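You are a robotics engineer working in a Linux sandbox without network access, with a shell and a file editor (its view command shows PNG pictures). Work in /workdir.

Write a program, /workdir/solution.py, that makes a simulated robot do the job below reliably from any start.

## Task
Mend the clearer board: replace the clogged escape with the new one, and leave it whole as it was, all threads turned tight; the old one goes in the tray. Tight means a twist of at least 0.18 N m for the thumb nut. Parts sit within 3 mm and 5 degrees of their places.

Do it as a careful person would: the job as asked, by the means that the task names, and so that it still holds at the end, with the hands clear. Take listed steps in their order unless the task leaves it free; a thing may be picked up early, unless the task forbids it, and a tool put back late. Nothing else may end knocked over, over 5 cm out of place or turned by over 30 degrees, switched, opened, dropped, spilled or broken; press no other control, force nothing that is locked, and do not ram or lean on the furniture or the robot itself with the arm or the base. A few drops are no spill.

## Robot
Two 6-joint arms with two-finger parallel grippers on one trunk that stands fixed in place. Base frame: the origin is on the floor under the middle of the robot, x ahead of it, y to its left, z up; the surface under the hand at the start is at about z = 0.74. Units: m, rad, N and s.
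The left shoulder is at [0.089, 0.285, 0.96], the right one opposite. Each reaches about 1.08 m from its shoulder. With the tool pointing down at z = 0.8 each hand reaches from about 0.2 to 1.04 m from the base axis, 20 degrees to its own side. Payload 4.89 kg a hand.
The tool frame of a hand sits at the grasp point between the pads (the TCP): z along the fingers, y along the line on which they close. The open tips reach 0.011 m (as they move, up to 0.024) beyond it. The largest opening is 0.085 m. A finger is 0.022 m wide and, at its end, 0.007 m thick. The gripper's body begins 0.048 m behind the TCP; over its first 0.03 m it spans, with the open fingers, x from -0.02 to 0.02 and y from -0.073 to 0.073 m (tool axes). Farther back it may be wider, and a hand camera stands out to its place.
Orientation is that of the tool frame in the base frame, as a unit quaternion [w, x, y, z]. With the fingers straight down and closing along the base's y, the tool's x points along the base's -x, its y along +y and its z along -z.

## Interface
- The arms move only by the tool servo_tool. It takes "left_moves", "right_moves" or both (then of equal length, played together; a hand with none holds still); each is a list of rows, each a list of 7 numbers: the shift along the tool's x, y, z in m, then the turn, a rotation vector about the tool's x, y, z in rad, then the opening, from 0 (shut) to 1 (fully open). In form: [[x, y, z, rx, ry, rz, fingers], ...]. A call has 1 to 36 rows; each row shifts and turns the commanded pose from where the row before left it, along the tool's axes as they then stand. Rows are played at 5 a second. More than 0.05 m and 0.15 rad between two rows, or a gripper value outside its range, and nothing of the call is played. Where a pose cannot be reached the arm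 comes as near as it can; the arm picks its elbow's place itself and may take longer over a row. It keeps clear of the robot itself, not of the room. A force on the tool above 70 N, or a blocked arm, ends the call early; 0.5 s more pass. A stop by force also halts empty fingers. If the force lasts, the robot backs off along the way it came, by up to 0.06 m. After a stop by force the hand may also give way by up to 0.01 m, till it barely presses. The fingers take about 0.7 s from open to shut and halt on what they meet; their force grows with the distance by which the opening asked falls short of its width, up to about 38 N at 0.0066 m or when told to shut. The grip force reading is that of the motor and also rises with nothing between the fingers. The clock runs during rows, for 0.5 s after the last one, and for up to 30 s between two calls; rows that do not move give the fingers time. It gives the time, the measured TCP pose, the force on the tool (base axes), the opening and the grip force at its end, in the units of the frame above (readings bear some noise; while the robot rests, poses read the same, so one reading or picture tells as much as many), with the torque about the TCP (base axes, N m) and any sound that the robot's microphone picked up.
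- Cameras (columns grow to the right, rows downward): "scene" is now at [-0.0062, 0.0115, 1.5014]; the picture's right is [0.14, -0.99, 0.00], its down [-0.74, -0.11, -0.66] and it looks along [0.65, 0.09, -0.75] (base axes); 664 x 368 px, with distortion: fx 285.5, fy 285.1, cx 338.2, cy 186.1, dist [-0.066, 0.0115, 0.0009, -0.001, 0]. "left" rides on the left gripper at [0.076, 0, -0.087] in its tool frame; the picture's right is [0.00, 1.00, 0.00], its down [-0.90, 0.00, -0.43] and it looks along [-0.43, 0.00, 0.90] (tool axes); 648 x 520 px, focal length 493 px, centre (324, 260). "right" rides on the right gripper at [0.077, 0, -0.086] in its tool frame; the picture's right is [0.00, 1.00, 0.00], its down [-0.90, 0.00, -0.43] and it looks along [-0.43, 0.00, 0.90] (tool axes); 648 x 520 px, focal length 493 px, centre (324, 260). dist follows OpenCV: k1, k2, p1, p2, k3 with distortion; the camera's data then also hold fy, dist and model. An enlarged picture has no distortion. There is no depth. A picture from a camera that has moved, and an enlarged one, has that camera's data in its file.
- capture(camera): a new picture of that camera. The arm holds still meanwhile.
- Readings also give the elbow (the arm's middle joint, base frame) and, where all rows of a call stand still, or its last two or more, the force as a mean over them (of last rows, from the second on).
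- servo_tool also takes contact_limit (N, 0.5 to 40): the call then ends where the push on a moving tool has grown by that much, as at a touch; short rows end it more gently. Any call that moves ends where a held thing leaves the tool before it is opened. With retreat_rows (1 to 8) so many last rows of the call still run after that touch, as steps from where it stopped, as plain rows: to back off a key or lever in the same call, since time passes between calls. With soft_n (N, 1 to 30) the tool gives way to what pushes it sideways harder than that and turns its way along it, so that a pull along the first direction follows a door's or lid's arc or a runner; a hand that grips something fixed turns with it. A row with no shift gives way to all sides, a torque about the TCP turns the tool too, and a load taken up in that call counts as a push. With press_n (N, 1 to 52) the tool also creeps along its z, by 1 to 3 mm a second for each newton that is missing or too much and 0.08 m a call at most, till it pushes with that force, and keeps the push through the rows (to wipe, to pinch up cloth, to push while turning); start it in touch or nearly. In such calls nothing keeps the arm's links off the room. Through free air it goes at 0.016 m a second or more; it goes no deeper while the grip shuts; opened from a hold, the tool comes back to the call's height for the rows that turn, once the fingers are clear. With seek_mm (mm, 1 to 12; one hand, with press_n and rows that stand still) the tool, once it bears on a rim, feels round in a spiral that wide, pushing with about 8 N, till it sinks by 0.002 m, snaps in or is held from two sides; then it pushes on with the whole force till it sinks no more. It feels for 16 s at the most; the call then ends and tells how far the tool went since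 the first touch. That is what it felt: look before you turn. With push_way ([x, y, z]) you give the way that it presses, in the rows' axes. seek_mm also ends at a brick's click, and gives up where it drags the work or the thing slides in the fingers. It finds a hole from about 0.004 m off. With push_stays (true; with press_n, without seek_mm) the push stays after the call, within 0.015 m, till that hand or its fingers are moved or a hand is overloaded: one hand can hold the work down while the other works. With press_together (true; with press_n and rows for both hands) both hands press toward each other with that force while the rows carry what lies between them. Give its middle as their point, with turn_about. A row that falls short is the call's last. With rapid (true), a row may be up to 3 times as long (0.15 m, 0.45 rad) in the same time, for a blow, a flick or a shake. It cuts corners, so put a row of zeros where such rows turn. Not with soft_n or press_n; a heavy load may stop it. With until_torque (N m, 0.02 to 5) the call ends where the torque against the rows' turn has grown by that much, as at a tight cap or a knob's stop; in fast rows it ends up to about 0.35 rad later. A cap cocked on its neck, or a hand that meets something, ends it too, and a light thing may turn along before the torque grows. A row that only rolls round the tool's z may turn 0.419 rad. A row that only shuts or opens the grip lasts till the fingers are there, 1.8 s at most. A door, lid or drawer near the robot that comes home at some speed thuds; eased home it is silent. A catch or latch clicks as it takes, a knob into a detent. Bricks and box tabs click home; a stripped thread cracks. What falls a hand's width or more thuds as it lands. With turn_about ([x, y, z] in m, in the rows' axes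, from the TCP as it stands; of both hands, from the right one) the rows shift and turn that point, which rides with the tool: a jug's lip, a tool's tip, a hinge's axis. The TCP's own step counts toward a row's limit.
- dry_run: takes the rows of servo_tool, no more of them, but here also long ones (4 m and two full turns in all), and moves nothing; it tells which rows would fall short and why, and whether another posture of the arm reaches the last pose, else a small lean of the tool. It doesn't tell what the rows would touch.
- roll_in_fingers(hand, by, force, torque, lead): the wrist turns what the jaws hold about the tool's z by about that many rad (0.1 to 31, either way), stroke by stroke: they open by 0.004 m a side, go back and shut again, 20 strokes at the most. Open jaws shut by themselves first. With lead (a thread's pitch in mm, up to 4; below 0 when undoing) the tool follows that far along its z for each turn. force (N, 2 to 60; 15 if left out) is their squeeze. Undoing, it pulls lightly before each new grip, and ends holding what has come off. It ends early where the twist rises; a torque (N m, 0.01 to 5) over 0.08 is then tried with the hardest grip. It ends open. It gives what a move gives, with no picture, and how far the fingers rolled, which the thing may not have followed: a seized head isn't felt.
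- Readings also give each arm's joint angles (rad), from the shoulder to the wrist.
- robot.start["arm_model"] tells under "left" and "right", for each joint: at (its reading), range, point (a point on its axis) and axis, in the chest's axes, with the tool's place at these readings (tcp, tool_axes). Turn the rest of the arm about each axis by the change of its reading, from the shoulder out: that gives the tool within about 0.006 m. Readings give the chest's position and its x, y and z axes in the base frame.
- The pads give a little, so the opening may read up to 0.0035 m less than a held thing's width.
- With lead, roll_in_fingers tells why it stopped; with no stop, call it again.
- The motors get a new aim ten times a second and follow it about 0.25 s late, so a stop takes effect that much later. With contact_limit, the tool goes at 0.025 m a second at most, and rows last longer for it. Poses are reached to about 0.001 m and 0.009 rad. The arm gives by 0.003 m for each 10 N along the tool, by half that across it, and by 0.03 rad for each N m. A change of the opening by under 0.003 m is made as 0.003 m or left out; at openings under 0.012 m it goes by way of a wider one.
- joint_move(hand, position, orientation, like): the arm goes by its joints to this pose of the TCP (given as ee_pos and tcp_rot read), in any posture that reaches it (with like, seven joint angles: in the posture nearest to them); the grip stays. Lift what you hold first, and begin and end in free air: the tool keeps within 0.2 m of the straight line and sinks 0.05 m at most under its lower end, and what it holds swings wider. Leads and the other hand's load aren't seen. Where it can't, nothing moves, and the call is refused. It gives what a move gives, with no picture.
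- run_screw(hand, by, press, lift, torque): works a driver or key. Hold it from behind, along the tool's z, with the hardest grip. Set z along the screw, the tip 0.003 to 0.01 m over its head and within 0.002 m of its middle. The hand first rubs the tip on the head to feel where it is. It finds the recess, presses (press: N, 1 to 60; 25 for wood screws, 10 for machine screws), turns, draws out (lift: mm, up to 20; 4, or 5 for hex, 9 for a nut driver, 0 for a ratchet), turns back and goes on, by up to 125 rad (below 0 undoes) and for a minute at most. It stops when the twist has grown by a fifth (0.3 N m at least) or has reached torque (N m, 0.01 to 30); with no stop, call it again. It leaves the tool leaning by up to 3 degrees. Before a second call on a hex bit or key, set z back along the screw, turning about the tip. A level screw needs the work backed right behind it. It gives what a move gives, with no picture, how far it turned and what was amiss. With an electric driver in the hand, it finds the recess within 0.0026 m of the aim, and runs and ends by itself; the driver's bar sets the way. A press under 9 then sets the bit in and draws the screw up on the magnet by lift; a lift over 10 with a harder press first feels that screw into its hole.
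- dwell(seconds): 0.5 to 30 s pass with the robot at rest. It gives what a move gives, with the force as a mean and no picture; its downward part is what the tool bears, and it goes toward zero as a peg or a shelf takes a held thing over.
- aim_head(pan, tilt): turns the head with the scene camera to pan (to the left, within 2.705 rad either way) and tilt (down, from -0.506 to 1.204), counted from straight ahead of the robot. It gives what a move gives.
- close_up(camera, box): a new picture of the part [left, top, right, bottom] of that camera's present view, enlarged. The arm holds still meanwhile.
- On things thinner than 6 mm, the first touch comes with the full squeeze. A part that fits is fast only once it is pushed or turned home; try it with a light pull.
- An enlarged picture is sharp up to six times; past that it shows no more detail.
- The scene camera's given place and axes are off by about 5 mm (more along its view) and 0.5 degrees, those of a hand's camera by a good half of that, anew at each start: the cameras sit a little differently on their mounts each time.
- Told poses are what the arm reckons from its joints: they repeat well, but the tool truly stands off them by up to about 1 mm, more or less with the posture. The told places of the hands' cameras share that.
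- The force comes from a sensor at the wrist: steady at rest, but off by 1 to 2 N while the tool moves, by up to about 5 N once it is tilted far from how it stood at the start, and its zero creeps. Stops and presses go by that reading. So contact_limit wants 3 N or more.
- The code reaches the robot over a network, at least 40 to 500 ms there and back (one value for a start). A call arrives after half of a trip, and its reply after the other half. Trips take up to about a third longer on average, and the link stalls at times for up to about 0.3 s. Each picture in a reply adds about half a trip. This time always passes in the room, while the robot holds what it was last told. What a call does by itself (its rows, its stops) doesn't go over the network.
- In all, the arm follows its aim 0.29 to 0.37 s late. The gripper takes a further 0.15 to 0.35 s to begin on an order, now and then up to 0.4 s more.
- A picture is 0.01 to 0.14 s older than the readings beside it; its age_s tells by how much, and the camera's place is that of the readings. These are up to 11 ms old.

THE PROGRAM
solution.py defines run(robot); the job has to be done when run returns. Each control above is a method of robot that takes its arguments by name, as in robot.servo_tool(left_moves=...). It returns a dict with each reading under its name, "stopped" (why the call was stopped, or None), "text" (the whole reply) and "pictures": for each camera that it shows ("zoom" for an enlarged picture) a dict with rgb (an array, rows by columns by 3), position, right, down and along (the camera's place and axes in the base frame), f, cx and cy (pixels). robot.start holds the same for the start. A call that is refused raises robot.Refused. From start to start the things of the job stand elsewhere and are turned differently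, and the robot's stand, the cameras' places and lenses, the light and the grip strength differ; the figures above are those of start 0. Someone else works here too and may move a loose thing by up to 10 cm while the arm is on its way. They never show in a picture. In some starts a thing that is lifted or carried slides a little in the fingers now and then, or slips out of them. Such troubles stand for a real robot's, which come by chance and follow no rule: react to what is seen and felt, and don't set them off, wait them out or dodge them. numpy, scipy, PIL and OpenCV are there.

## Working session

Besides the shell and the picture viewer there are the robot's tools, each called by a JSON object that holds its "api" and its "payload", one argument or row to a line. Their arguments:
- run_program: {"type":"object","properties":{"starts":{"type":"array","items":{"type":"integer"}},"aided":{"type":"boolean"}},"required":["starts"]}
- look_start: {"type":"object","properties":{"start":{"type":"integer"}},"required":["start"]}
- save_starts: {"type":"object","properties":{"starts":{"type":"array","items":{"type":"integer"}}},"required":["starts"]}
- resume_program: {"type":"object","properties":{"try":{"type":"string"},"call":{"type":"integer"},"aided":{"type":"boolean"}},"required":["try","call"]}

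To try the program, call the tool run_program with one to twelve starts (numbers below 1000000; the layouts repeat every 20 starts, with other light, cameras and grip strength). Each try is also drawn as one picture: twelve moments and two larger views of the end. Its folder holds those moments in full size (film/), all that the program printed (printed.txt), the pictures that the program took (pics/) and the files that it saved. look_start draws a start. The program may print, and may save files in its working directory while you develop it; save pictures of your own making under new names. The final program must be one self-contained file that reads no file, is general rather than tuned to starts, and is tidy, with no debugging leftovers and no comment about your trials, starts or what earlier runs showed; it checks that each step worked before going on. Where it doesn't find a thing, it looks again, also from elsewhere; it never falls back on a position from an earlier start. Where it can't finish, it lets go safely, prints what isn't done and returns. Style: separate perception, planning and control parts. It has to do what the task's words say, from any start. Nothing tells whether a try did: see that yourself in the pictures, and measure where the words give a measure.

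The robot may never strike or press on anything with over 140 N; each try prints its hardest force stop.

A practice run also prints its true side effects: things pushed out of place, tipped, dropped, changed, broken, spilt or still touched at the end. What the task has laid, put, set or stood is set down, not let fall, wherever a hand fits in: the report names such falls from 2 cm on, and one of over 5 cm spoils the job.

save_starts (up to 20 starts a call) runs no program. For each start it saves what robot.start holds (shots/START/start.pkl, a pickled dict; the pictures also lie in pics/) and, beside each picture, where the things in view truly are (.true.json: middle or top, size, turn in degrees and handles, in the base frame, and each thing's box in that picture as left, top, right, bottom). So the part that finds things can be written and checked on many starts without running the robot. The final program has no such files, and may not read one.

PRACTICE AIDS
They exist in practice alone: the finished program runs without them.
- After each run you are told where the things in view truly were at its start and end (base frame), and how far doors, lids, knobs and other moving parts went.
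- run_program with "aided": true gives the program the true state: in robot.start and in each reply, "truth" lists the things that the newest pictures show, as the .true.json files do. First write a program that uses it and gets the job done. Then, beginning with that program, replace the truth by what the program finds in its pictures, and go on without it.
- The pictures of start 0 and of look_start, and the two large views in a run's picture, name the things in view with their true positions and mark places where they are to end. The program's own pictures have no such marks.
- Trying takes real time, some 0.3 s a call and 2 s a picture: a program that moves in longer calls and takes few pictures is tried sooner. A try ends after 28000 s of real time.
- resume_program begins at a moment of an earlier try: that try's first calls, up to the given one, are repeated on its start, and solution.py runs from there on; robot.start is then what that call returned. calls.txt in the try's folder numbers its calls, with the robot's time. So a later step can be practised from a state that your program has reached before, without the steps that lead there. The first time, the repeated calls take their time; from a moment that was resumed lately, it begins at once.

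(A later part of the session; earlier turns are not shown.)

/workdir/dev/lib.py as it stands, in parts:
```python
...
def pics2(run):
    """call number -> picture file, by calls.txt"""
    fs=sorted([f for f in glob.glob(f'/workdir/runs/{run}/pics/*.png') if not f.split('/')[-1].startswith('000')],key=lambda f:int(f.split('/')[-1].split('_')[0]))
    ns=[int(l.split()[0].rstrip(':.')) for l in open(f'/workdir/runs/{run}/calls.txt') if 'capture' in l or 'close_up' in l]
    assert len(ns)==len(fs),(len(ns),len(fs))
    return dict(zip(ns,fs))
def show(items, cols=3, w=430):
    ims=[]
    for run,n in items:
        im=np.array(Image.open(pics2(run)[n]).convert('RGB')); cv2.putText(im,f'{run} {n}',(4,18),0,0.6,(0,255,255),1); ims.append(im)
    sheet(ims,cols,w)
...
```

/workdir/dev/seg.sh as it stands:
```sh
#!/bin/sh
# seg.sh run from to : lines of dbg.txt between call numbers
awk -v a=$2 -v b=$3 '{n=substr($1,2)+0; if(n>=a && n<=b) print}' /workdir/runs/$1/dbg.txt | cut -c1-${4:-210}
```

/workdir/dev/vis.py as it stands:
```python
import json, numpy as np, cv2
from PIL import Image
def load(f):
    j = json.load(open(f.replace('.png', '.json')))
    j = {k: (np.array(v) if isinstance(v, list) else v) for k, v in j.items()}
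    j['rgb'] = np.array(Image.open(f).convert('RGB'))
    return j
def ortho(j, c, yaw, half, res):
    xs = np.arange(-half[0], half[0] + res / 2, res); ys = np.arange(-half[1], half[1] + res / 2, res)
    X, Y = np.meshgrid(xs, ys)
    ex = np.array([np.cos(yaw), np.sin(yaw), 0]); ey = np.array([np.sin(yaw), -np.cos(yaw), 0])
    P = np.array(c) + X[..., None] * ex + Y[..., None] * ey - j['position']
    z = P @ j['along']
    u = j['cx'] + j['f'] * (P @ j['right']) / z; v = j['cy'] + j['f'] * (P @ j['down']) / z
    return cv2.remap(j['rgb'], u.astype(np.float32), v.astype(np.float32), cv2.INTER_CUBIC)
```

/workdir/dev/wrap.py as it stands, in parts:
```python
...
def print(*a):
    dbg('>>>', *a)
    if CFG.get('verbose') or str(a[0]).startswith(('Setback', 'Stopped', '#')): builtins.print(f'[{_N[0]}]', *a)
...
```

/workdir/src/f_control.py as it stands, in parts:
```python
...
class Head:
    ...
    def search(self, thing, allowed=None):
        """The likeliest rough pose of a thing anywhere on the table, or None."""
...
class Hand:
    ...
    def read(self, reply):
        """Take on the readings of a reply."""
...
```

```bash
cd /workdir; python3 - <<'EOF'
exec(open('dev/lib.py').read())
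for run,lo,hi in (('030_start443',45,150),('030_start455',190,262)):
    F=pics2(run); print(run,[(k,F[k].split('_')[-1][:-4],np.round(json.load(open(F[k][:-4]+'.json')).get('position'),3).tolist()) for k in F if lo<k<hi])
EOF
```

```text
030_start443 [(46, 'left', [0.295, 0.053, 0.902]), (48, 'left', [0.366, 0.053, 0.92]), (50, 'left', [0.362, 0.052, 0.94]), (52, 'left', [0.361, 0.152, 0.954]), (54, 'zoom', [0.362, 0.151, 0.954]), (56, 'zoom', [0.361, 0.052, 0.954]), (112, 'left', [0.291, 0.053, 1.132]), (115, 'left', [0.362, 0.053, 0.939]), (117, 'left', [0.423, 0.163, 0.975]), (119, 'zoom', [0.406, 0.173, 0.974]), (121, 'zoom', [0.405, 0.073, 0.974]), (135, 'left', [0.362, 0.053, 0.939]), (137, 'left', [0.361, 0.053, 0.954]), (139, 'zoom', [0.361, 0.051, 0.954]), (141, 'zoom', [0.361, -0.048, 0.954])]
030_start455 [(199, 'left', [0.438, 0.069, 0.939]), (205, 'left', [0.422, 0.072, 0.906]), (215, 'right', [0.403, -0.412, 1.039]), (217, 'right', [0.487, -0.002, 0.937]), (223, 'right', [0.482, -0.016, 0.901]), (228, 'right', [0.368, 0.08, 1.131]), (231, 'right', [0.412, -0.418, 1.038]), (233, 'right', [0.469, -0.087, 0.974]), (235, 'right', [0.478, -0.044, 0.938]), (241, 'right', [0.475, -0.06, 0.903]), (246, 'right', [0.372, -0.302, 0.893]), (252, 'right', [0.38, -0.305, 0.947]), (254, 'right', [0.412, -0.418, 1.039]), (258, 'left', [0.381, 0.407, 0.923])]
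```

View /workdir/runs/030_start455/film.png

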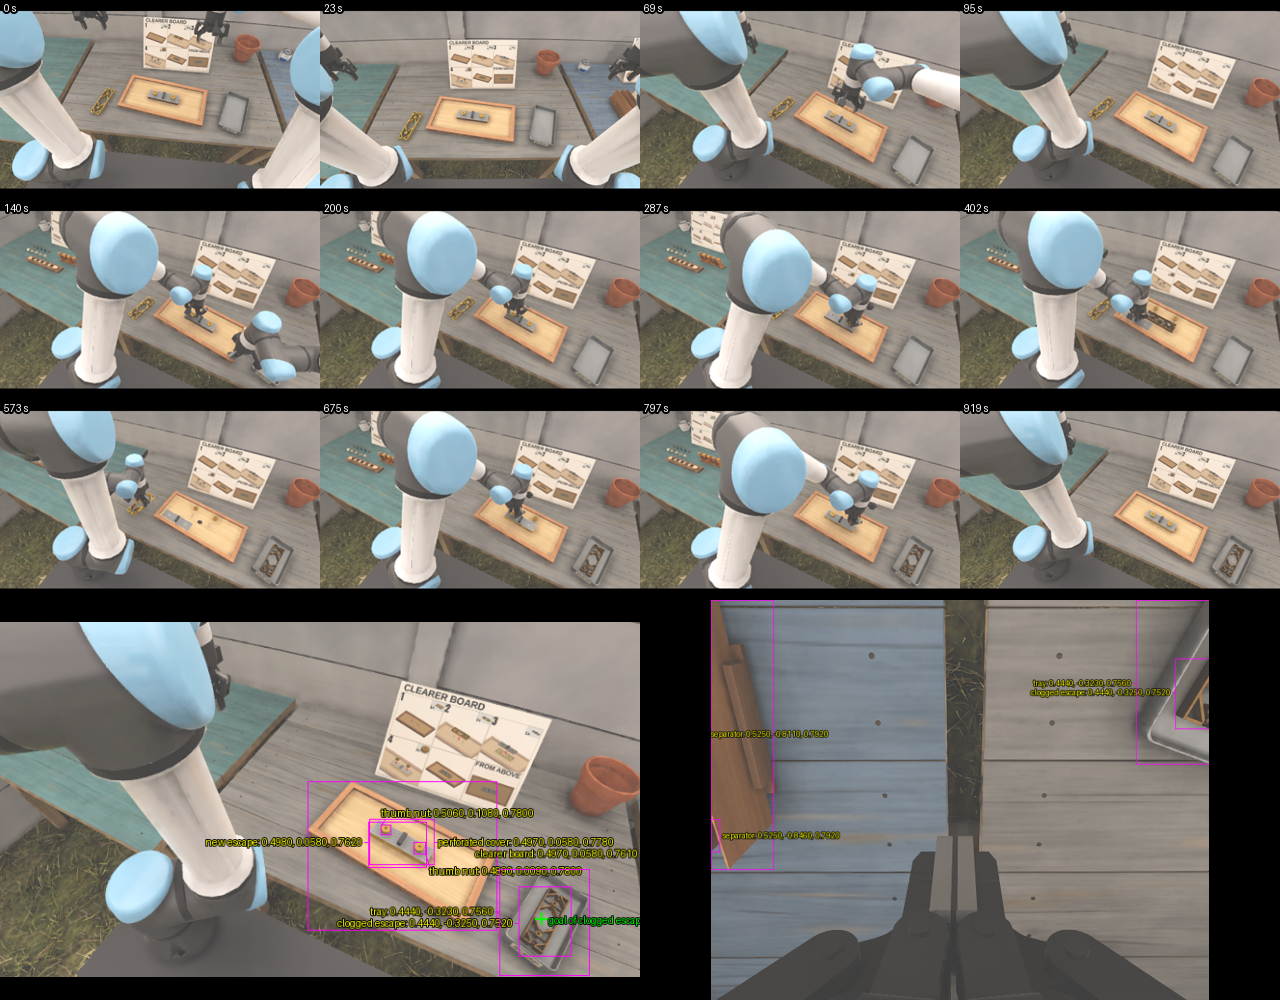

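```bash
cd /workdir; python3 - <<'EOF'
exec(open('dev/lib.py').read())
show([('030_start443',52),('030_start443',112),('030_start443',119),('030_start455',223),('030_start455',228),('030_start455',235)],3,420)
EOF
```

```text
(no output)
```

View /workdir/pics/m.png

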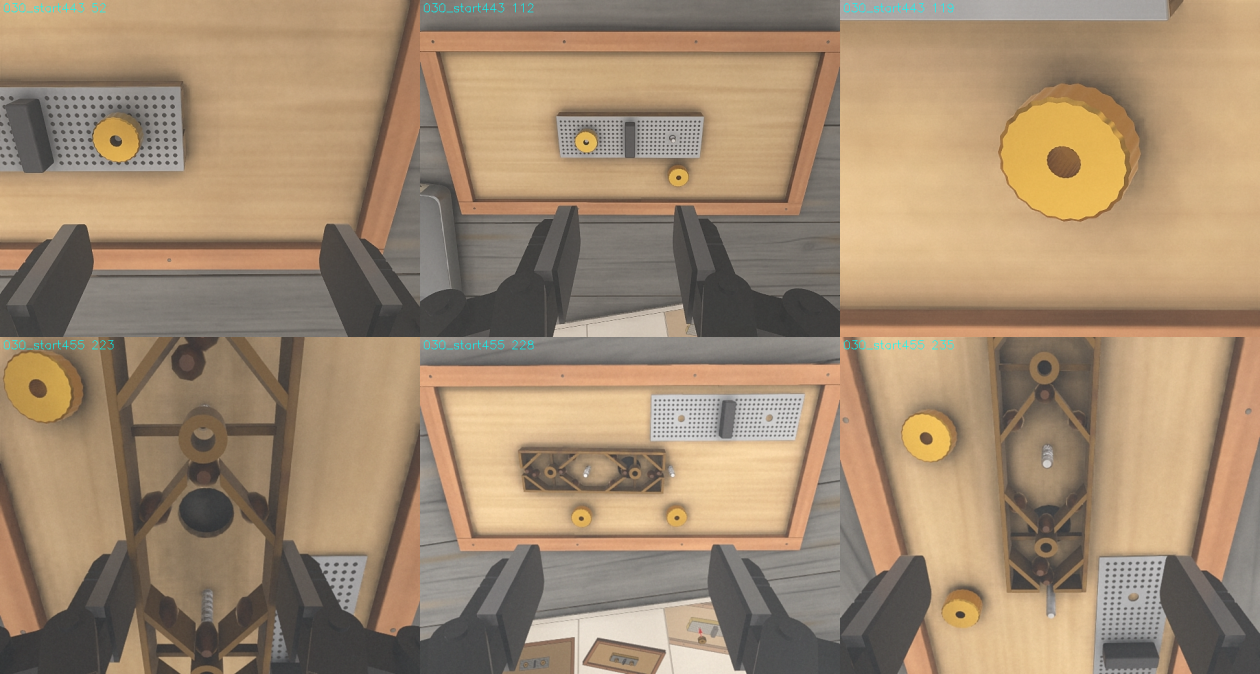

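{"api": "run_program", "payload": {
  "starts": [7302,51845,90466,133728,264909,480011,615336,872058]
}}

```text
start 7302: the program ran to its end; ended at 882 s after 404 calls; force stops 0; side effects: none; picture: runs/031_start7302/film.png
truly, at the start (base frame, m): clearer board middle [0.734, -0.035, 0.761], turned -93.0 degrees; new escape middle [0.69, 0.297, 0.748], turned 155.0 degrees; perforated cover middle [0.734, -0.035, 0.778], turned -93.0 degrees; thumb nut middle [0.737, 0.015, 0.78], turned -93.0 degrees; thumb nut middle [0.731, -0.085, 0.78], turned -93.0 degrees; clogged escape middle [0.734, -0.035, 0.762], turned -93.0 degrees; tray top [0.691, -0.4, 0.744], turned -69.0 degrees; tray middle [0.691, -0.4, 0.756], turned -69.0 degrees
truly, at the end (base frame, m): clearer board middle [0.734, -0.035, 0.761], turned -93.0 degrees; new escape middle [0.735, -0.035, 0.762], turned 87.0 degrees; perforated cover middle [0.734, -0.035, 0.778], turned -93.0 degrees; thumb nut middle [0.736, 0.015, 0.78], turned 11.0 degrees; thumb nut middle [0.731, -0.085, 0.78], turned 11.0 degrees; clogged escape middle [0.69, -0.401, 0.752], turned -159.0 degrees; tray top [0.691, -0.4, 0.744], turned -69.0 degrees; tray middle [0.691, -0.4, 0.756], turned -69.0 degrees; separator middle [0.725, -0.861, 0.792], turned 0.0 degrees; separator middle [0.725, -0.896, 0.792], turned 0.0 degrees
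gauging the right hand's camera
gauging the left hand's camera
undoing the left nut
undoing the right nut
taking off the cover
putting the clogged escape in the tray
fitting the new escape
Setback: the fingers met something beside the new escape
fitting the cover
tightening the left nut
The left nut is tight, at 0.30 N m.
tightening the right nut
The right nut is tight, at 0.31 N m.

start 51845: the program ran to its end; ended at 993 s after 401 calls; force stops 0; side effects: none; picture: runs/031_start51845/film.png
truly, at the start (base frame, m): clearer board middle [0.552, -0.003, 0.761], turned -99.0 degrees; new escape middle [0.606, 0.39, 0.748], turned 142.0 degrees; perforated cover middle [0.552, -0.003, 0.778], turned -99.0 degrees; thumb nut middle [0.56, 0.047, 0.78], turned -99.0 degrees; thumb nut middle [0.544, -0.052, 0.78], turned -99.0 degrees; clogged escape middle [0.552, -0.003, 0.762], turned -99.0 degrees; tray top [0.585, -0.351, 0.744], turned -85.0 degrees; tray middle [0.585, -0.351, 0.756], turned -85.0 degrees
truly, at the end (base frame, m): clearer board middle [0.552, -0.004, 0.761], turned -99.0 degrees; new escape middle [0.553, -0.004, 0.762], turned 81.0 degrees; perforated cover middle [0.552, -0.004, 0.778], turned -99.0 degrees; thumb nut middle [0.56, 0.046, 0.78], turned -9.0 degrees; thumb nut middle [0.544, -0.053, 0.78], turned 5.0 degrees; clogged escape middle [0.584, -0.351, 0.752], turned -175.0 degrees; tray top [0.585, -0.351, 0.744], turned -85.0 degrees; separator middle [0.625, -0.861, 0.792], turned 0.0 degrees; tray middle [0.585, -0.351, 0.756], turned -85.0 degrees; separator middle [0.625, -0.896, 0.792], turned 0.0 degrees; separator middle [0.625, -0.929, 0.792], turned 0.0 degrees
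gauging the right hand's camera
gauging the left hand's camera
undoing the left nut
undoing the right nut
taking off the cover
putting the clogged escape in the tray
fitting the new escape
fitting the cover
tightening the left nut
The left nut is tight, at 0.31 N m.
tightening the right nut
The right nut is tight, at 0.30 N m.

start 90466: the program ran to its end; ended at 951 s after 438 calls; force stops 0; side effects: none; picture: runs/031_start90466/film.png
truly, at the start (base frame, m): clearer board middle [0.608, -0.008, 0.761], turned -76.0 degrees; new escape middle [0.589, 0.394, 0.748], turned -106.0 degrees; perforated cover middle [0.608, -0.008, 0.778], turned -76.0 degrees; thumb nut middle [0.596, 0.04, 0.78], turned -76.0 degrees; thumb nut middle [0.62, -0.057, 0.78], turned -76.0 degrees; clogged escape middle [0.608, -0.008, 0.762], turned -76.0 degrees; tray top [0.544, -0.375, 0.744], turned -101.0 degrees; tray middle [0.544, -0.375, 0.756], turned -101.0 degrees; leaflet middle [0.976, -0.139, 0.873], turned -92.0 degrees; clay plant pot middle [1.0, -0.49, 0.81], turned -98.0 degrees
truly, at the end (base frame, m): clearer board middle [0.608, -0.008, 0.761], turned -75.0 degrees; new escape middle [0.608, -0.008, 0.762], turned -75.0 degrees; perforated cover middle [0.608, -0.009, 0.778], turned -75.0 degrees; thumb nut middle [0.595, 0.04, 0.78], turned 20.0 degrees; thumb nut middle [0.621, -0.056, 0.78], turned -153.0 degrees; clogged escape middle [0.544, -0.375, 0.752], turned 170.0 degrees; tray top [0.544, -0.375, 0.744], turned -101.0 degrees; tray middle [0.544, -0.375, 0.756], turned -101.0 degrees; separator middle [0.625, -0.861, 0.792], turned 0.0 degrees; separator middle [0.625, -0.896, 0.792], turned 0.0 degrees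; separator middle [0.625, -0.929, 0.792], turned 0.0 degrees
gauging the right hand's camera
gauging the left hand's camera
undoing the left nut
undoing the right nut
Setback: the right nut is not between the fingers as it should be
taking off the cover
putting the clogged escape in the tray
fitting the new escape
Setback: the fingers met something beside the new escape
fitting the cover
tightening the left nut
The left nut is tight, at 0.32 N m.
tightening the right nut
The right nut is tight, at 0.32 N m.

start 133728: the program ran to its end; ended at 840 s after 388 calls; force stops 0; side effects: none; picture: runs/031_start133728/film.png
truly, at the start (base frame, m): clearer board middle [0.541, 0.078, 0.761], turned -104.0 degrees; new escape middle [0.54, 0.455, 0.748], turned 157.0 degrees; perforated cover middle [0.541, 0.078, 0.778], turned -104.0 degrees; thumb nut middle [0.553, 0.126, 0.78], turned -104.0 degrees; thumb nut middle [0.529, 0.029, 0.78], turned -104.0 degrees; clogged escape middle [0.541, 0.078, 0.762], turned -104.0 degrees; tray top [0.638, -0.284, 0.744], turned -74.0 degrees; tray middle [0.638, -0.284, 0.756], turned -74.0 degrees; clay plant pot middle [0.95, -0.39, 0.81], turned -98.0 degrees; leaflet middle [0.892, 0.06, 0.873], turned -75.0 degrees
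truly, at the end (base frame, m): clearer board middle [0.54, 0.078, 0.761], turned -103.0 degrees; new escape middle [0.541, 0.079, 0.762], turned 77.0 degrees; perforated cover middle [0.54, 0.079, 0.778], turned -104.0 degrees; thumb nut middle [0.552, 0.127, 0.78], turned 0.0 degrees; thumb nut middle [0.529, 0.03, 0.78], turned -10.0 degrees; clogged escape middle [0.64, -0.285, 0.752], turned -163.0 degrees; tray top [0.638, -0.284, 0.744], turned -74.0 degrees; separator middle [0.575, -0.761, 0.792], turned 0.0 degrees; separator middle [0.575, -0.796, 0.792], turned 0.0 degrees; separator middle [0.575, -0.829, 0.792], turned 0.0 degrees
gauging the right hand's camera
gauging the left hand's camera
undoing the left nut
undoing the right nut
taking off the cover
putting the clogged escape in the tray
fitting the new escape
fitting the cover
tightening the left nut
The left nut is tight, at 0.31 N m.
tightening the right nut
The right nut is tight, at 0.33 N m.

start 264909: the program ran to its end; ended at 936 s after 400 calls; force stops 0; side effects: none; picture: runs/031_start264909/film.png
truly, at the start (base frame, m): clearer board middle [0.65, 0.017, 0.761], turned -89.0 degrees; new escape middle [0.588, 0.382, 0.748], turned -120.0 degrees; perforated cover middle [0.65, 0.017, 0.778], turned -89.0 degrees; thumb nut middle [0.649, 0.067, 0.78], turned -89.0 degrees; thumb nut middle [0.65, -0.033, 0.78], turned -89.0 degrees; clogged escape middle [0.65, 0.017, 0.762], turned -89.0 degrees; tray top [0.634, -0.328, 0.744], turned -110.0 degrees; tray middle [0.634, -0.328, 0.756], turned -110.0 degrees; leaflet middle [0.94, -0.033, 0.873], turned -99.0 degrees
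truly, at the end (base frame, m): clearer board middle [0.651, 0.017, 0.761], turned -89.0 degrees; new escape middle [0.651, 0.017, 0.762], turned -89.0 degrees; perforated cover middle [0.651, 0.017, 0.778], turned -88.0 degrees; thumb nut middle [0.65, 0.067, 0.78], turned 17.0 degrees; thumb nut middle [0.651, -0.033, 0.78], turned 14.0 degrees; clogged escape middle [0.635, -0.329, 0.752], turned 160.0 degrees; tray top [0.634, -0.328, 0.744], turned -110.0 degrees; separator middle [0.625, -0.861, 0.792], turned 0.0 degrees; separator middle [0.625, -0.896, 0.792], turned 0.0 degrees; tray middle [0.634, -0.328, 0.756], turned -110.0 degrees; separator middle [0.625, -0.929, 0.792], turned 0.0 degrees
gauging the right hand's camera
gauging the left hand's camera
undoing the left nut
undoing the right nut
taking off the cover
putting the clogged escape in the tray
fitting the new escape
fitting the cover
tightening the left nut
The left nut is tight, at 0.30 N m.
tightening the right nut
The right nut is tight, at 0.32 N m.

start 480011: the program ran to its end; ended at 814 s after 394 calls; force stops 0; side effects: none; picture: runs/031_start480011/film.png
truly, at the start (base frame, m): clearer board middle [0.643, 0.137, 0.761], turned -95.0 degrees; new escape middle [0.572, 0.504, 0.748], turned 164.0 degrees; perforated cover middle [0.643, 0.137, 0.778], turned -95.0 degrees; thumb nut middle [0.648, 0.187, 0.78], turned -95.0 degrees; thumb nut middle [0.638, 0.087, 0.78], turned -95.0 degrees; clogged escape middle [0.643, 0.137, 0.762], turned -95.0 degrees; tray top [0.524, -0.243, 0.744], turned -74.0 degrees; tray middle [0.524, -0.243, 0.756], turned -74.0 degrees; leaflet middle [0.901, 0.071, 0.873], turned -92.0 degrees
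truly, at the end (base frame, m): clearer board middle [0.644, 0.133, 0.761], turned -95.0 degrees; new escape middle [0.644, 0.133, 0.762], turned 84.0 degrees; perforated cover middle [0.643, 0.133, 0.778], turned -96.0 degrees; thumb nut middle [0.648, 0.183, 0.78], turned 6.0 degrees; thumb nut middle [0.639, 0.083, 0.78], turned -3.0 degrees; clogged escape middle [0.525, -0.244, 0.752], turned -164.0 degrees; tray top [0.524, -0.243, 0.744], turned -74.0 degrees; separator middle [0.625, -0.711, 0.792], turned 0.0 degrees; separator middle [0.625, -0.746, 0.792], turned 0.0 degrees; separator middle [0.625, -0.779, 0.792], turned 0.0 degrees; comb section middle [0.469, -0.892, 0.794], turned -92.0 degrees; comb section middle [0.551, -0.892, 0.794], turned -87.0 degrees; comb section middle [0.633, -0.892, 0.794], turned -91.0 degrees; comb section middle [0.715, -0.892, 0.794], turned -88.0 degrees
gauging the right hand's camera
gauging the left hand's camera
undoing the left nut
undoing the right nut
taking off the cover
putting the clogged escape in the tray
fitting the new escape
fitting the cover
tightening the left nut
The left nut is tight, at 0.34 N m.
tightening the right nut
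The right nut is tight, at 0.37 N m.

start 615336: the program ran to its end; ended at 692 s after 294 calls; force stops 0; side effects: none; picture: runs/031_start615336/film.png
truly, at the start (base frame, m): clearer board middle [0.581, 0.019, 0.761], turned -81.0 degrees; new escape middle [0.653, 0.384, 0.748], turned 132.0 degrees; perforated cover middle [0.581, 0.019, 0.778], turned -81.0 degrees; thumb nut middle [0.573, 0.068, 0.78], turned -81.0 degrees; thumb nut middle [0.589, -0.031, 0.78], turned -81.0 degrees; clogged escape middle [0.581, 0.019, 0.762], turned -81.0 degrees; tray top [0.54, -0.317, 0.744], turned -86.0 degrees; tray middle [0.54, -0.317, 0.756], turned -86.0 degrees; leaflet middle [0.909, -0.048, 0.873], turned -82.0 degrees
truly, at the end (base frame, m): clearer board middle [0.58, 0.018, 0.761], turned -81.0 degrees; new escape middle [0.565, 0.129, 0.762], turned 97.0 degrees; perforated cover middle [0.504, 0.117, 0.762], turned -81.0 degrees; thumb nut middle [0.632, 0.088, 0.762], turned -86.0 degrees; thumb nut middle [0.651, -0.03, 0.762], turned -83.0 degrees; clogged escape middle [0.541, -0.318, 0.752], turned -176.0 degrees; tray top [0.54, -0.317, 0.744], turned -86.0 degrees; separator middle [0.625, -0.811, 0.792], turned 0.0 degrees; separator middle [0.625, -0.846, 0.792], turned 0.0 degrees; separator middle [0.625, -0.879, 0.792], turned 0.0 degrees; tray middle [0.54, -0.317, 0.756], turned -86.0 degrees
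gauging the right hand's camera
gauging the left hand's camera
undoing the left nut
undoing the right nut
taking off the cover
Setback: the cover is not between the fingers as it should be
putting the clogged escape in the tray
fitting the new escape
Setback: the new escape is not between the fingers as it should be
Setback: the fingers met something beside the new escape
Setback: the fingers met something beside the new escape
Setback: the fingers met something beside the new escape
Setback: the fingers met something beside the new escape
Setback: the fingers met something beside the new escape
Setback: the fingers met something beside the new escape
Setback: the fingers met something beside the new escape
Stopped, as there were too many setbacks. Not done: fitting the new escape, fitting the cover, tightening the left nut, tightening the right nut.

start 872058: the program ran to its end; ended at 842 s after 389 calls; force stops 0; side effects: none; picture: runs/031_start872058/film.png
truly, at the start (base frame, m): clearer board middle [0.551, 0.017, 0.761], turned -83.0 degrees; new escape middle [0.62, 0.378, 0.748], turned -71.0 degrees; perforated cover middle [0.551, 0.017, 0.778], turned -83.0 degrees; thumb nut middle [0.545, 0.066, 0.78], turned -83.0 degrees; thumb nut middle [0.557, -0.033, 0.78], turned -83.0 degrees; clogged escape middle [0.551, 0.017, 0.762], turned -83.0 degrees; tray top [0.568, -0.323, 0.744], turned -90.0 degrees; tray middle [0.568, -0.323, 0.756], turned -90.0 degrees; leaflet middle [0.896, 0.108, 0.873], turned -78.0 degrees
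truly, at the end (base frame, m): clearer board middle [0.551, 0.017, 0.761], turned -83.0 degrees; new escape middle [0.551, 0.016, 0.762], turned -83.0 degrees; perforated cover middle [0.551, 0.017, 0.778], turned -83.0 degrees; thumb nut middle [0.545, 0.066, 0.78], turned 19.0 degrees; thumb nut middle [0.557, -0.033, 0.78], turned 16.0 degrees; clogged escape middle [0.57, -0.324, 0.752], turned -179.0 degrees; tray top [0.568, -0.323, 0.744], turned -90.0 degrees; separator middle [0.575, -0.811, 0.792], turned 0.0 degrees; separator middle [0.575, -0.846, 0.792], turned 0.0 degrees; separator middle [0.575, -0.879, 0.792], turned 0.0 degrees; tray middle [0.568, -0.323, 0.756], turned -90.0 degrees
gauging the right hand's camera
gauging the left hand's camera
undoing the left nut
undoing the right nut
taking off the cover
putting the clogged escape in the tray
fitting the new escape
fitting the cover
tightening the left nut
The left nut is tight, at 0.37 N m.
tightening the right nut
The right nut is tight, at 0.36 N m.
```

```bash
cd /workdir; python3 - <<'EOF'
exec(open('dev/lib.py').read())
run='031_start615336'; F=pics2(run); print([(k,F[k].split('_')[-1][:-4],np.round(json.load(open(F[k][:-4]+'.json')).get('position'),3).tolist()) for k in F if 170<k<275])
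ks=[k for k in F if k>235]; show([(run,k) for k in ks[:6]],3,420)
EOF
```

```text
[(180, 'left', [0.522, 0.009, 0.94]), (186, 'left', [0.506, 0.005, 0.907]), (191, 'left', [0.451, -0.002, 1.132]), (194, 'left', [0.457, 0.092, 0.96]), (196, 'left', [0.464, 0.046, 0.932]), (201, 'left', [0.416, 0.039, 0.878]), (211, 'right', [0.554, -0.416, 1.039]), (213, 'right', [0.591, -0.041, 0.937]), (219, 'right', [0.593, -0.058, 0.901]), (224, 'right', [0.468, -0.324, 0.892]), (230, 'right', [0.475, -0.323, 0.948]), (232, 'right', [0.549, -0.414, 1.039]), (236, 'left', [0.62, 0.423, 0.924]), (241, 'left', [0.603, 0.44, 0.89]), (248, 'left', [0.45, -0.003, 1.132]), (251, 'left', [0.566, 0.109, 0.974]), (253, 'left', [0.463, 0.05, 1.07]), (255, 'left', [0.558, 0.188, 0.938]), (259, 'left', [0.449, -0.002, 1.132]), (261, 'left', [0.558, 0.187, 0.939]), (265, 'left', [0.45, -0.004, 1.132]), (267, 'left', [0.558, 0.188, 0.938]), (271, 'left', [0.45, -0.002, 1.131]), (273, 'left', [0.557, 0.189, 0.938])]
```

View /workdir/pics/m.png

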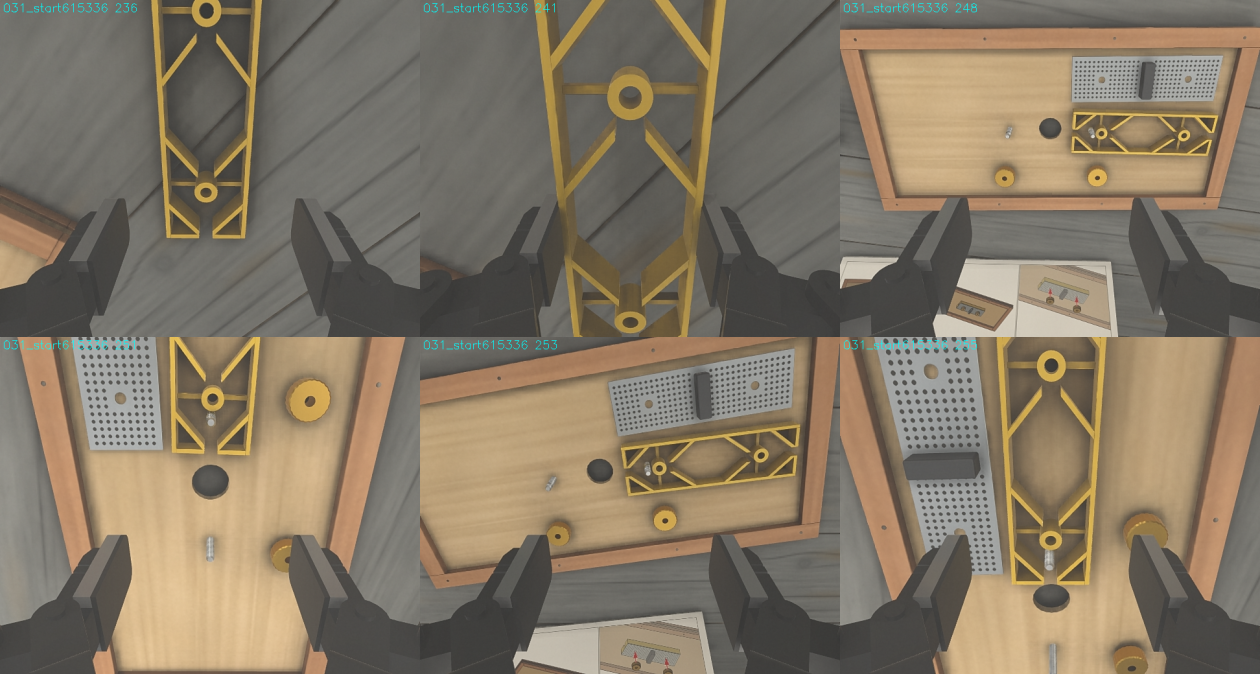

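```bash
cd /workdir; for r in 023_start4 023_start10 023_start12 023_start17 024_start1 024_start7 024_start19 028_start234; do echo -n "$r: "; python3 - <<EOF
import re
out=[];last=None;step=''
for l in open('runs/$r/dbg.txt'):
    if '>>>' in l and 'Setback' not in l and '#' not in l: step=l.split('>>> ')[1].strip()
    m=re.search(r"\('clearer', ([-\d.]+), ([-\d.]+), [\d.]+, ([-\d.]+)",l) or re.search(r"\('perfora', ([-\d.]+), ([-\d.]+), 0.778, ([-\d.]+)",l)
    if m and 'clearer' in m.group(0):
        p=tuple(round(float(v)*k) for v,k in zip(m.groups(),(1e3,1e3,1)))
        if p!=last: out.append(f'{step[:7]}..{step[-9:]}{p}'); last=p
print(' '.join(out))
EOF
done; dev/seg.sh 023_start4 68 112 130 | grep -E ' l t' | head -40
```

```text
023_start4: ..(624, 41, -86) undoing..right nut(623, 41, -86) tighten..right nut(624, 40, -86)
023_start10: ..(544, 19, -84) undoing..right nut(543, 19, -84) tighten..right nut(542, 19, -84)
023_start12: ..(705, 32, -80) undoing..right nut(704, 32, -80) taking ..the cover(703, 32, -79)
023_start17: ..(618, -69, -107) undoing..right nut(618, -68, -107) taking ..the cover(617, -67, -107)
024_start1: ..(588, -74, -83) tighten..right nut(587, -74, -83)
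024_start7: ..(703, 122, -95) undoing..right nut(704, 122, -95)
024_start19: ..(572, 130, -88) undoing..right nut(573, 130, -88) taking ..the cover(573, 129, -88)
028_start234: ..(763, 132, -98) undoing..right nut(763, 133, -98) tighten..right nut(764, 132, -98) tighten..right nut(764, 131, -98)
[68]    l t102 9 rows {'contact_limit': 4.0} [619.7  90.3 799.8] j7 0.393 F [-0.2, 0.4, 1.2] Tz 0.02 w 0.0336 0.0  
[73]    l t117 8 rows  [619.4  90.5 800. ] j7 -2.852 F [-0.2, 0.6, 0.5] Tz -0.02 w 0.0336 0.0  
[74]    l t118 1 rows  [618.8  90.4 800.6] j7 -2.852 F [-0.6, -1.0, 0.9] Tz -0.04 w 0.0256 34.5  
[75]    l t122 14 rows  [619.   90.9 801.4] j7 2.852 F [-2.7, 2.8, 0.7] Tz -0.06 w 0.0256 34.8  
[77]    l t128 3 rows  [619.4  90.4 801.6] j7 2.847 F [-0.7, 0.4, -4.2] Tz -0.05 w 0.0256 34.5  
[78]    l t129 3 rows  [619.5  90.4 801.5] j7 2.847 F [-0.3, 0.5, 0.8] Tz -0.04 w 0.0256 34.7  
[79]    l t130 1 rows  [619.4  90.3 801.6] j7 2.847 F [-0.3, 0.3, 0.2] Tz -0.02 w 0.0376 0.0  
[80]    l t134 14 rows  [619.1  90.2 800.1] j7 -2.85 F [-0.6, 0.3, 1.0] Tz 0.0 w 0.0376 0.0  
[81]    l t136 1 rows  [619.1  90.1 800.3] j7 -2.85 F [-0.2, -0.1, 1.1] Tz -0.03 w 0.0259 35.0  
[82]    l t139 14 rows  [619.3  90.6 800.9] j7 2.854 F [-3.8, 1.1, 1.3] Tz -0.04 w 0.0259 34.9  
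[83]    l t140 3 rows  [619.8  90.7 800.9] j7 2.852 F [-0.3, 0.8, -5.5] Tz 0.01 w 0.0259 35.4  
[84]    l t142 3 rows  [619.8  90.7 800.9] j7 2.852 F [-1.2, 0.7, 0.0] Tz 0.0 w 0.0259 34.9  
[85]    l t143 1 rows  [619.8  90.7 801. ] j7 2.852 F [-1.0, 0.5, 0.8] Tz -0.02 w 0.0376 0.1  
[86]    l t146 14 rows  [619.7  90.4 801.1] j7 -2.855 F [-0.7, 0.9, 0.4] Tz -0.01 w 0.0381 0.1  
[87]    l t148 1 rows  [619.7  90.3 801.2] j7 -2.854 F [-0.9, 0.7, 0.8] Tz -0.02 w 0.0259 35.3  
[88]    l t151 14 rows  [619.3  90.6 802.3] j7 2.848 F [-2.4, 0.3, 0.7] Tz -0.04 w 0.0259 34.8  
[89]    l t152 3 rows  [619.3  90.6 802.3] j7 2.848 F [-0.1, 0.0, -5.4] Tz 0.0 w 0.0259 35.2  
[90]    l t154 3 rows  [619.3  90.5 802.3] j7 2.848 F [-0.4, 0.4, -2.8] Tz 0.0 w 0.0259 34.6  
[91]    l t155 1 rows  [619.5  90.4 802.6] j7 2.848 F [-0.1, 0.4, 0.5] Tz -0.01 w 0.0381 0.0  
[92]    l t159 14 rows  [619.4  90.3 802.7] j7 -2.848 F [-0.2, 0.4, 0.5] Tz -0.02 w 0.0381 0.0  
[93]    l t160 1 rows  [619.4  90.3 802.8] j7 -2.848 F [-0.1, 0.1, 0.8] Tz -0.04 w 0.0259 34.4  
[94]    l t164 14 rows  [619.7  90.6 803.9] j7 2.85 F [-0.7, -0.1, 0.3] Tz -0.03 w 0.0259 34.2  
[95]    l t165 3 rows  [619.6  90.6 803.9] j7 2.85 F [-0.4, 0.0, -5.5] Tz 0.0 w 0.0259 34.6  
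[96]    l t166 3 rows  [619.6  90.6 803.9] j7 2.85 F [-1.0, 0.8, 0.0] Tz 0.01 w 0.0259 34.0  
[97]    l t168 1 rows  [619.6  90.6 803.9] j7 2.85 F [-0.6, 0.3, 0.5] Tz -0.01 w 0.0376 0.1  
[98]    l t171 14 rows  [619.6  90.4 804.2] j7 -2.852 F [-0.5, 0.5, 0.6] Tz -0.01 w 0.0381 0.1  
[99]    l t172 1 rows  [619.6  90.4 804.3] j7 -2.852 F [-0.5, 0.4, 0.9] Tz -0.03 w 0.0256 34.7  
[100]    l t176 14 rows  [619.4  90.4 805.1] j7 2.854 F [-1.2, 0.7, -0.1] Tz -0.05 w 0.0256 34.2  
[101]    l t177 3 rows  [619.4  90.4 805.1] j7 2.855 F [-0.6, 0.5, -5.2] Tz -0.02 w 0.0256 34.9  
[102]    l t179 3 rows  [619.4  90.4 805.1] j7 2.855 F [-0.7, 0.6, -2.7] Tz -0.02 w 0.0256 35.0  
[103]    l t180 1 rows  [619.7  90.3 805.5] j7 2.855 F [-0.6, 0.4, 0.6] Tz -0.03 w 0.0376 0.3  
[104]    l t183 14 rows  [619.5  90.2 804. ] j7 -2.854 F [-1.1, 0.4, 0.9] Tz -0.01 w 0.0376 0.1  
[105]    l t185 1 rows  [619.5  90.3 804.1] j7 -2.854 F [-0.7, 0.7, 1.1] Tz -0.02 w 0.0256 34.6  
[106]    l t188 14 rows  [619.6  90.6 805.2] j7 2.845 F [-0.3, 0.8, -2.8] Tz -0.04 w 0.0256 35.2  
[107]    l t190 3 rows  [619.5  90.6 805.2] j7 2.845 F [-0.3, 0.8, -5.9] Tz 0.01 w 0.0256 34.8  
[108]    l t191 3 rows  [619.6  90.7 805.2] j7 2.845 F [-0.4, 1.0, -3.1] Tz 0.0 w 0.0256 34.9  
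[109]    l t192 1 rows  [619.8  90.3 805.5] j7 2.845 F [-0.1, 0.5, 0.3] Tz -0.01 w 0.0376 0.0  
[110]    l t196 14 rows  [619.6  90.2 805.4] j7 -2.85 F [-1.0, 0.3, 0.6] Tz 0.0 w 0.0376 0.0  
[111]    l t197 1 rows  [619.6  90.2 805.4] j7 -2.85 F [-0.8, 0.9, 1.1] Tz -0.02 w 0.0253 35.1  
[112]    l t201 14 rows  [619.6  90.3 806.5] j7 2.854 F [-0.5, 0.5, 0.2] Tz -0.03 w 0.0253 34.9  
```

```bash
cd /workdir; sed -n '/^class Thing/,$p' src/e_planning.py | sed -n '1,60p;/^def ground/,/^def righting/p'; grep -n 'HANDLE_TOP\|ground(\|nut_grasp\|0\.014)\|0\.008 if' src/*.py dev/wrap.py | cut -c1-150
```

```text
class Thing:
    """Something to be found: its edges, how much of them must show, and where it was last seen."""

    def __init__(self, name, edges, support, height):
        self.name, self.edges, self.support, self.height = name, edges, support, height
        self.round = not edges.period
        self.pose = None
        self.fallen = False

    def stances(self, pose, leaning):
        """The planes to look for it on, where it is not known how it lies."""
        return [levelled(pose, TABLE + self.height)]


class Part(Thing):
    """A thing to be handled, with the way to grasp it and its place of rest on the board."""

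    def __init__(self, name, edges, support, height, width, squeeze, grasp, rest, sight_line):
        super().__init__(name, edges, support, height)
        self.width, self.squeeze = width, squeeze
        self.least_width = width
        self.nominal = self.grasp = grasp @ DOWN    # the tool's pose in the part's frame
        self.rest = raised(rest, height)            # its pose in the board's frame when laid aside
        self.sight_line = sight_line                # how far ahead and aside it is held to show a stud
        self.threaded = False

    def stances(self, pose, leaning):
        level = [levelled(pose, surface + self.height) for surface in SURFACES]
        return [lean for plane in level for lean in leanings(plane)] if leaning else level


class Nut(Part):
    """A thumb nut. Its pose is always upright; tilt tells how far it is really tipped toward x."""

    def __init__(self, name, along):
        super().__init__(name, NUT_EDGES, 0.5, NUT_HEIGHT, width=0.0255, squeeze=0.0,
                         grasp=frame(z=0.012), rest=frame(along, -0.062), sight_line=(0.03, 0.045))
        self.least_width = NUT_HEIGHT
        self.tilt = 0.0

    @property
    def upright(self):
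        return self.tilt < 0.15

    @property
    def on_side(self):
        return np.sin(self.tilt) > 0.15


def make_escape(name, support):
    return Part(name, ESCAPE_EDGES, support, height=0.016, width=0.052, squeeze=0.047,
                grasp=frame(z=0.007), rest=frame(-0.11, 0.045), sight_line=(0.01, 0))


def make_cover():
    return Part("cover", COVER_EDGES, 0.7, height=0.002, width=0.012, squeeze=0.0,
                grasp=frame(z=0.027, yaw=np.pi / 2), rest=frame(0.11, 0.06), sight_line=(0.035, 0))


def turned_for(part, pose, heading):
def ground(board, nut, points):
    """How high the whole board, and a nut beside or on it, stand at some points."""
    blocks = [(board, 0.23, 0.115, FRAME_TOP), (board, 0.21, 0.095, FLOOR),
              (board, 0.085, 0.026, COVER_TOP), (board, 0.006, 0.024, HANDLE_TOP),
              *[(stud, 0.003, 0.003, STUD_TOP) for stud in studs_of(board)],
              (nut, NUT_RADIUS, NUT_RADIUS, nut[2, 3])]
    heights = np.full(len(points), TABLE)
    for pose, half_length, half_width, top in blocks:
        heights[within(pose, points, half_length, half_width)] = top
    return heights


def nut_grasp(board, nut, other, heading):
    """The tool's pose round a loose nut: where the fingers get deepest, as near a heading as may be."""
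    middle = nut.pose[2, 3] - NUT_HEIGHT + head_middle(nut.tilt)
    fingers = np.array([(x, side * y, 2 * max(y - 0.025, 0)) for x in np.linspace(-0.012, 0.012, 7)
                        for y in np.linspace(0.0145, 0.042, 12) for side in (1, -1)])

    def tips(spot):
        under = ground(board, other.pose, apply(spot, fingers)) - fingers[:, 2]
        return max(middle - 0.007, under.max() + 0.0015)

    turns = sorted(np.arange(-6, 6) * np.pi / 12, key=abs)
    if nut.on_side:
        turns = [wrap(yaw_of(nut.pose) + turn - heading, np.pi) for turn in turns[:1] + turns[::-1]]
    spot = min((frame(*nut.pose[:2, 3], 0, heading + turn) @ frame(shift)
                for shift in (0, 0.004, -0.004, 0.008, -0.008) for turn in turns), key=tips)
    return raised(spot, tips(spot) + TIPS) @ DOWN


def righting(nut, yaw):
src/a_head.py:25:HANDLE_TOP = FLOOR + 0.033
src/e_planning.py:145:def ground(board, nut, points):
src/e_planning.py:148:              (board, 0.085, 0.026, COVER_TOP), (board, 0.006, 0.024, HANDLE_TOP),
src/e_planning.py:157:def nut_grasp(board, nut, other, heading):
src/e_planning.py:164:        under = ground(board, other.pose, apply(spot, fingers)) - fingers[:, 2]
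src/g_job.py:223:        hand.set_fingers(part.width + (0.008 if part.round else 0.014))
src/g_job.py:235:        hand.set_fingers(max(hand.opening, part.width + 0.014))
src/g_job.py:247:        hand.set_fingers(max(hand.opening, nut.width + 0.014))
src/g_job.py:260:                self.grasp(hand, nut, nut_grasp(self.board, nut, self.twin_of(nut), self.ahead))
```

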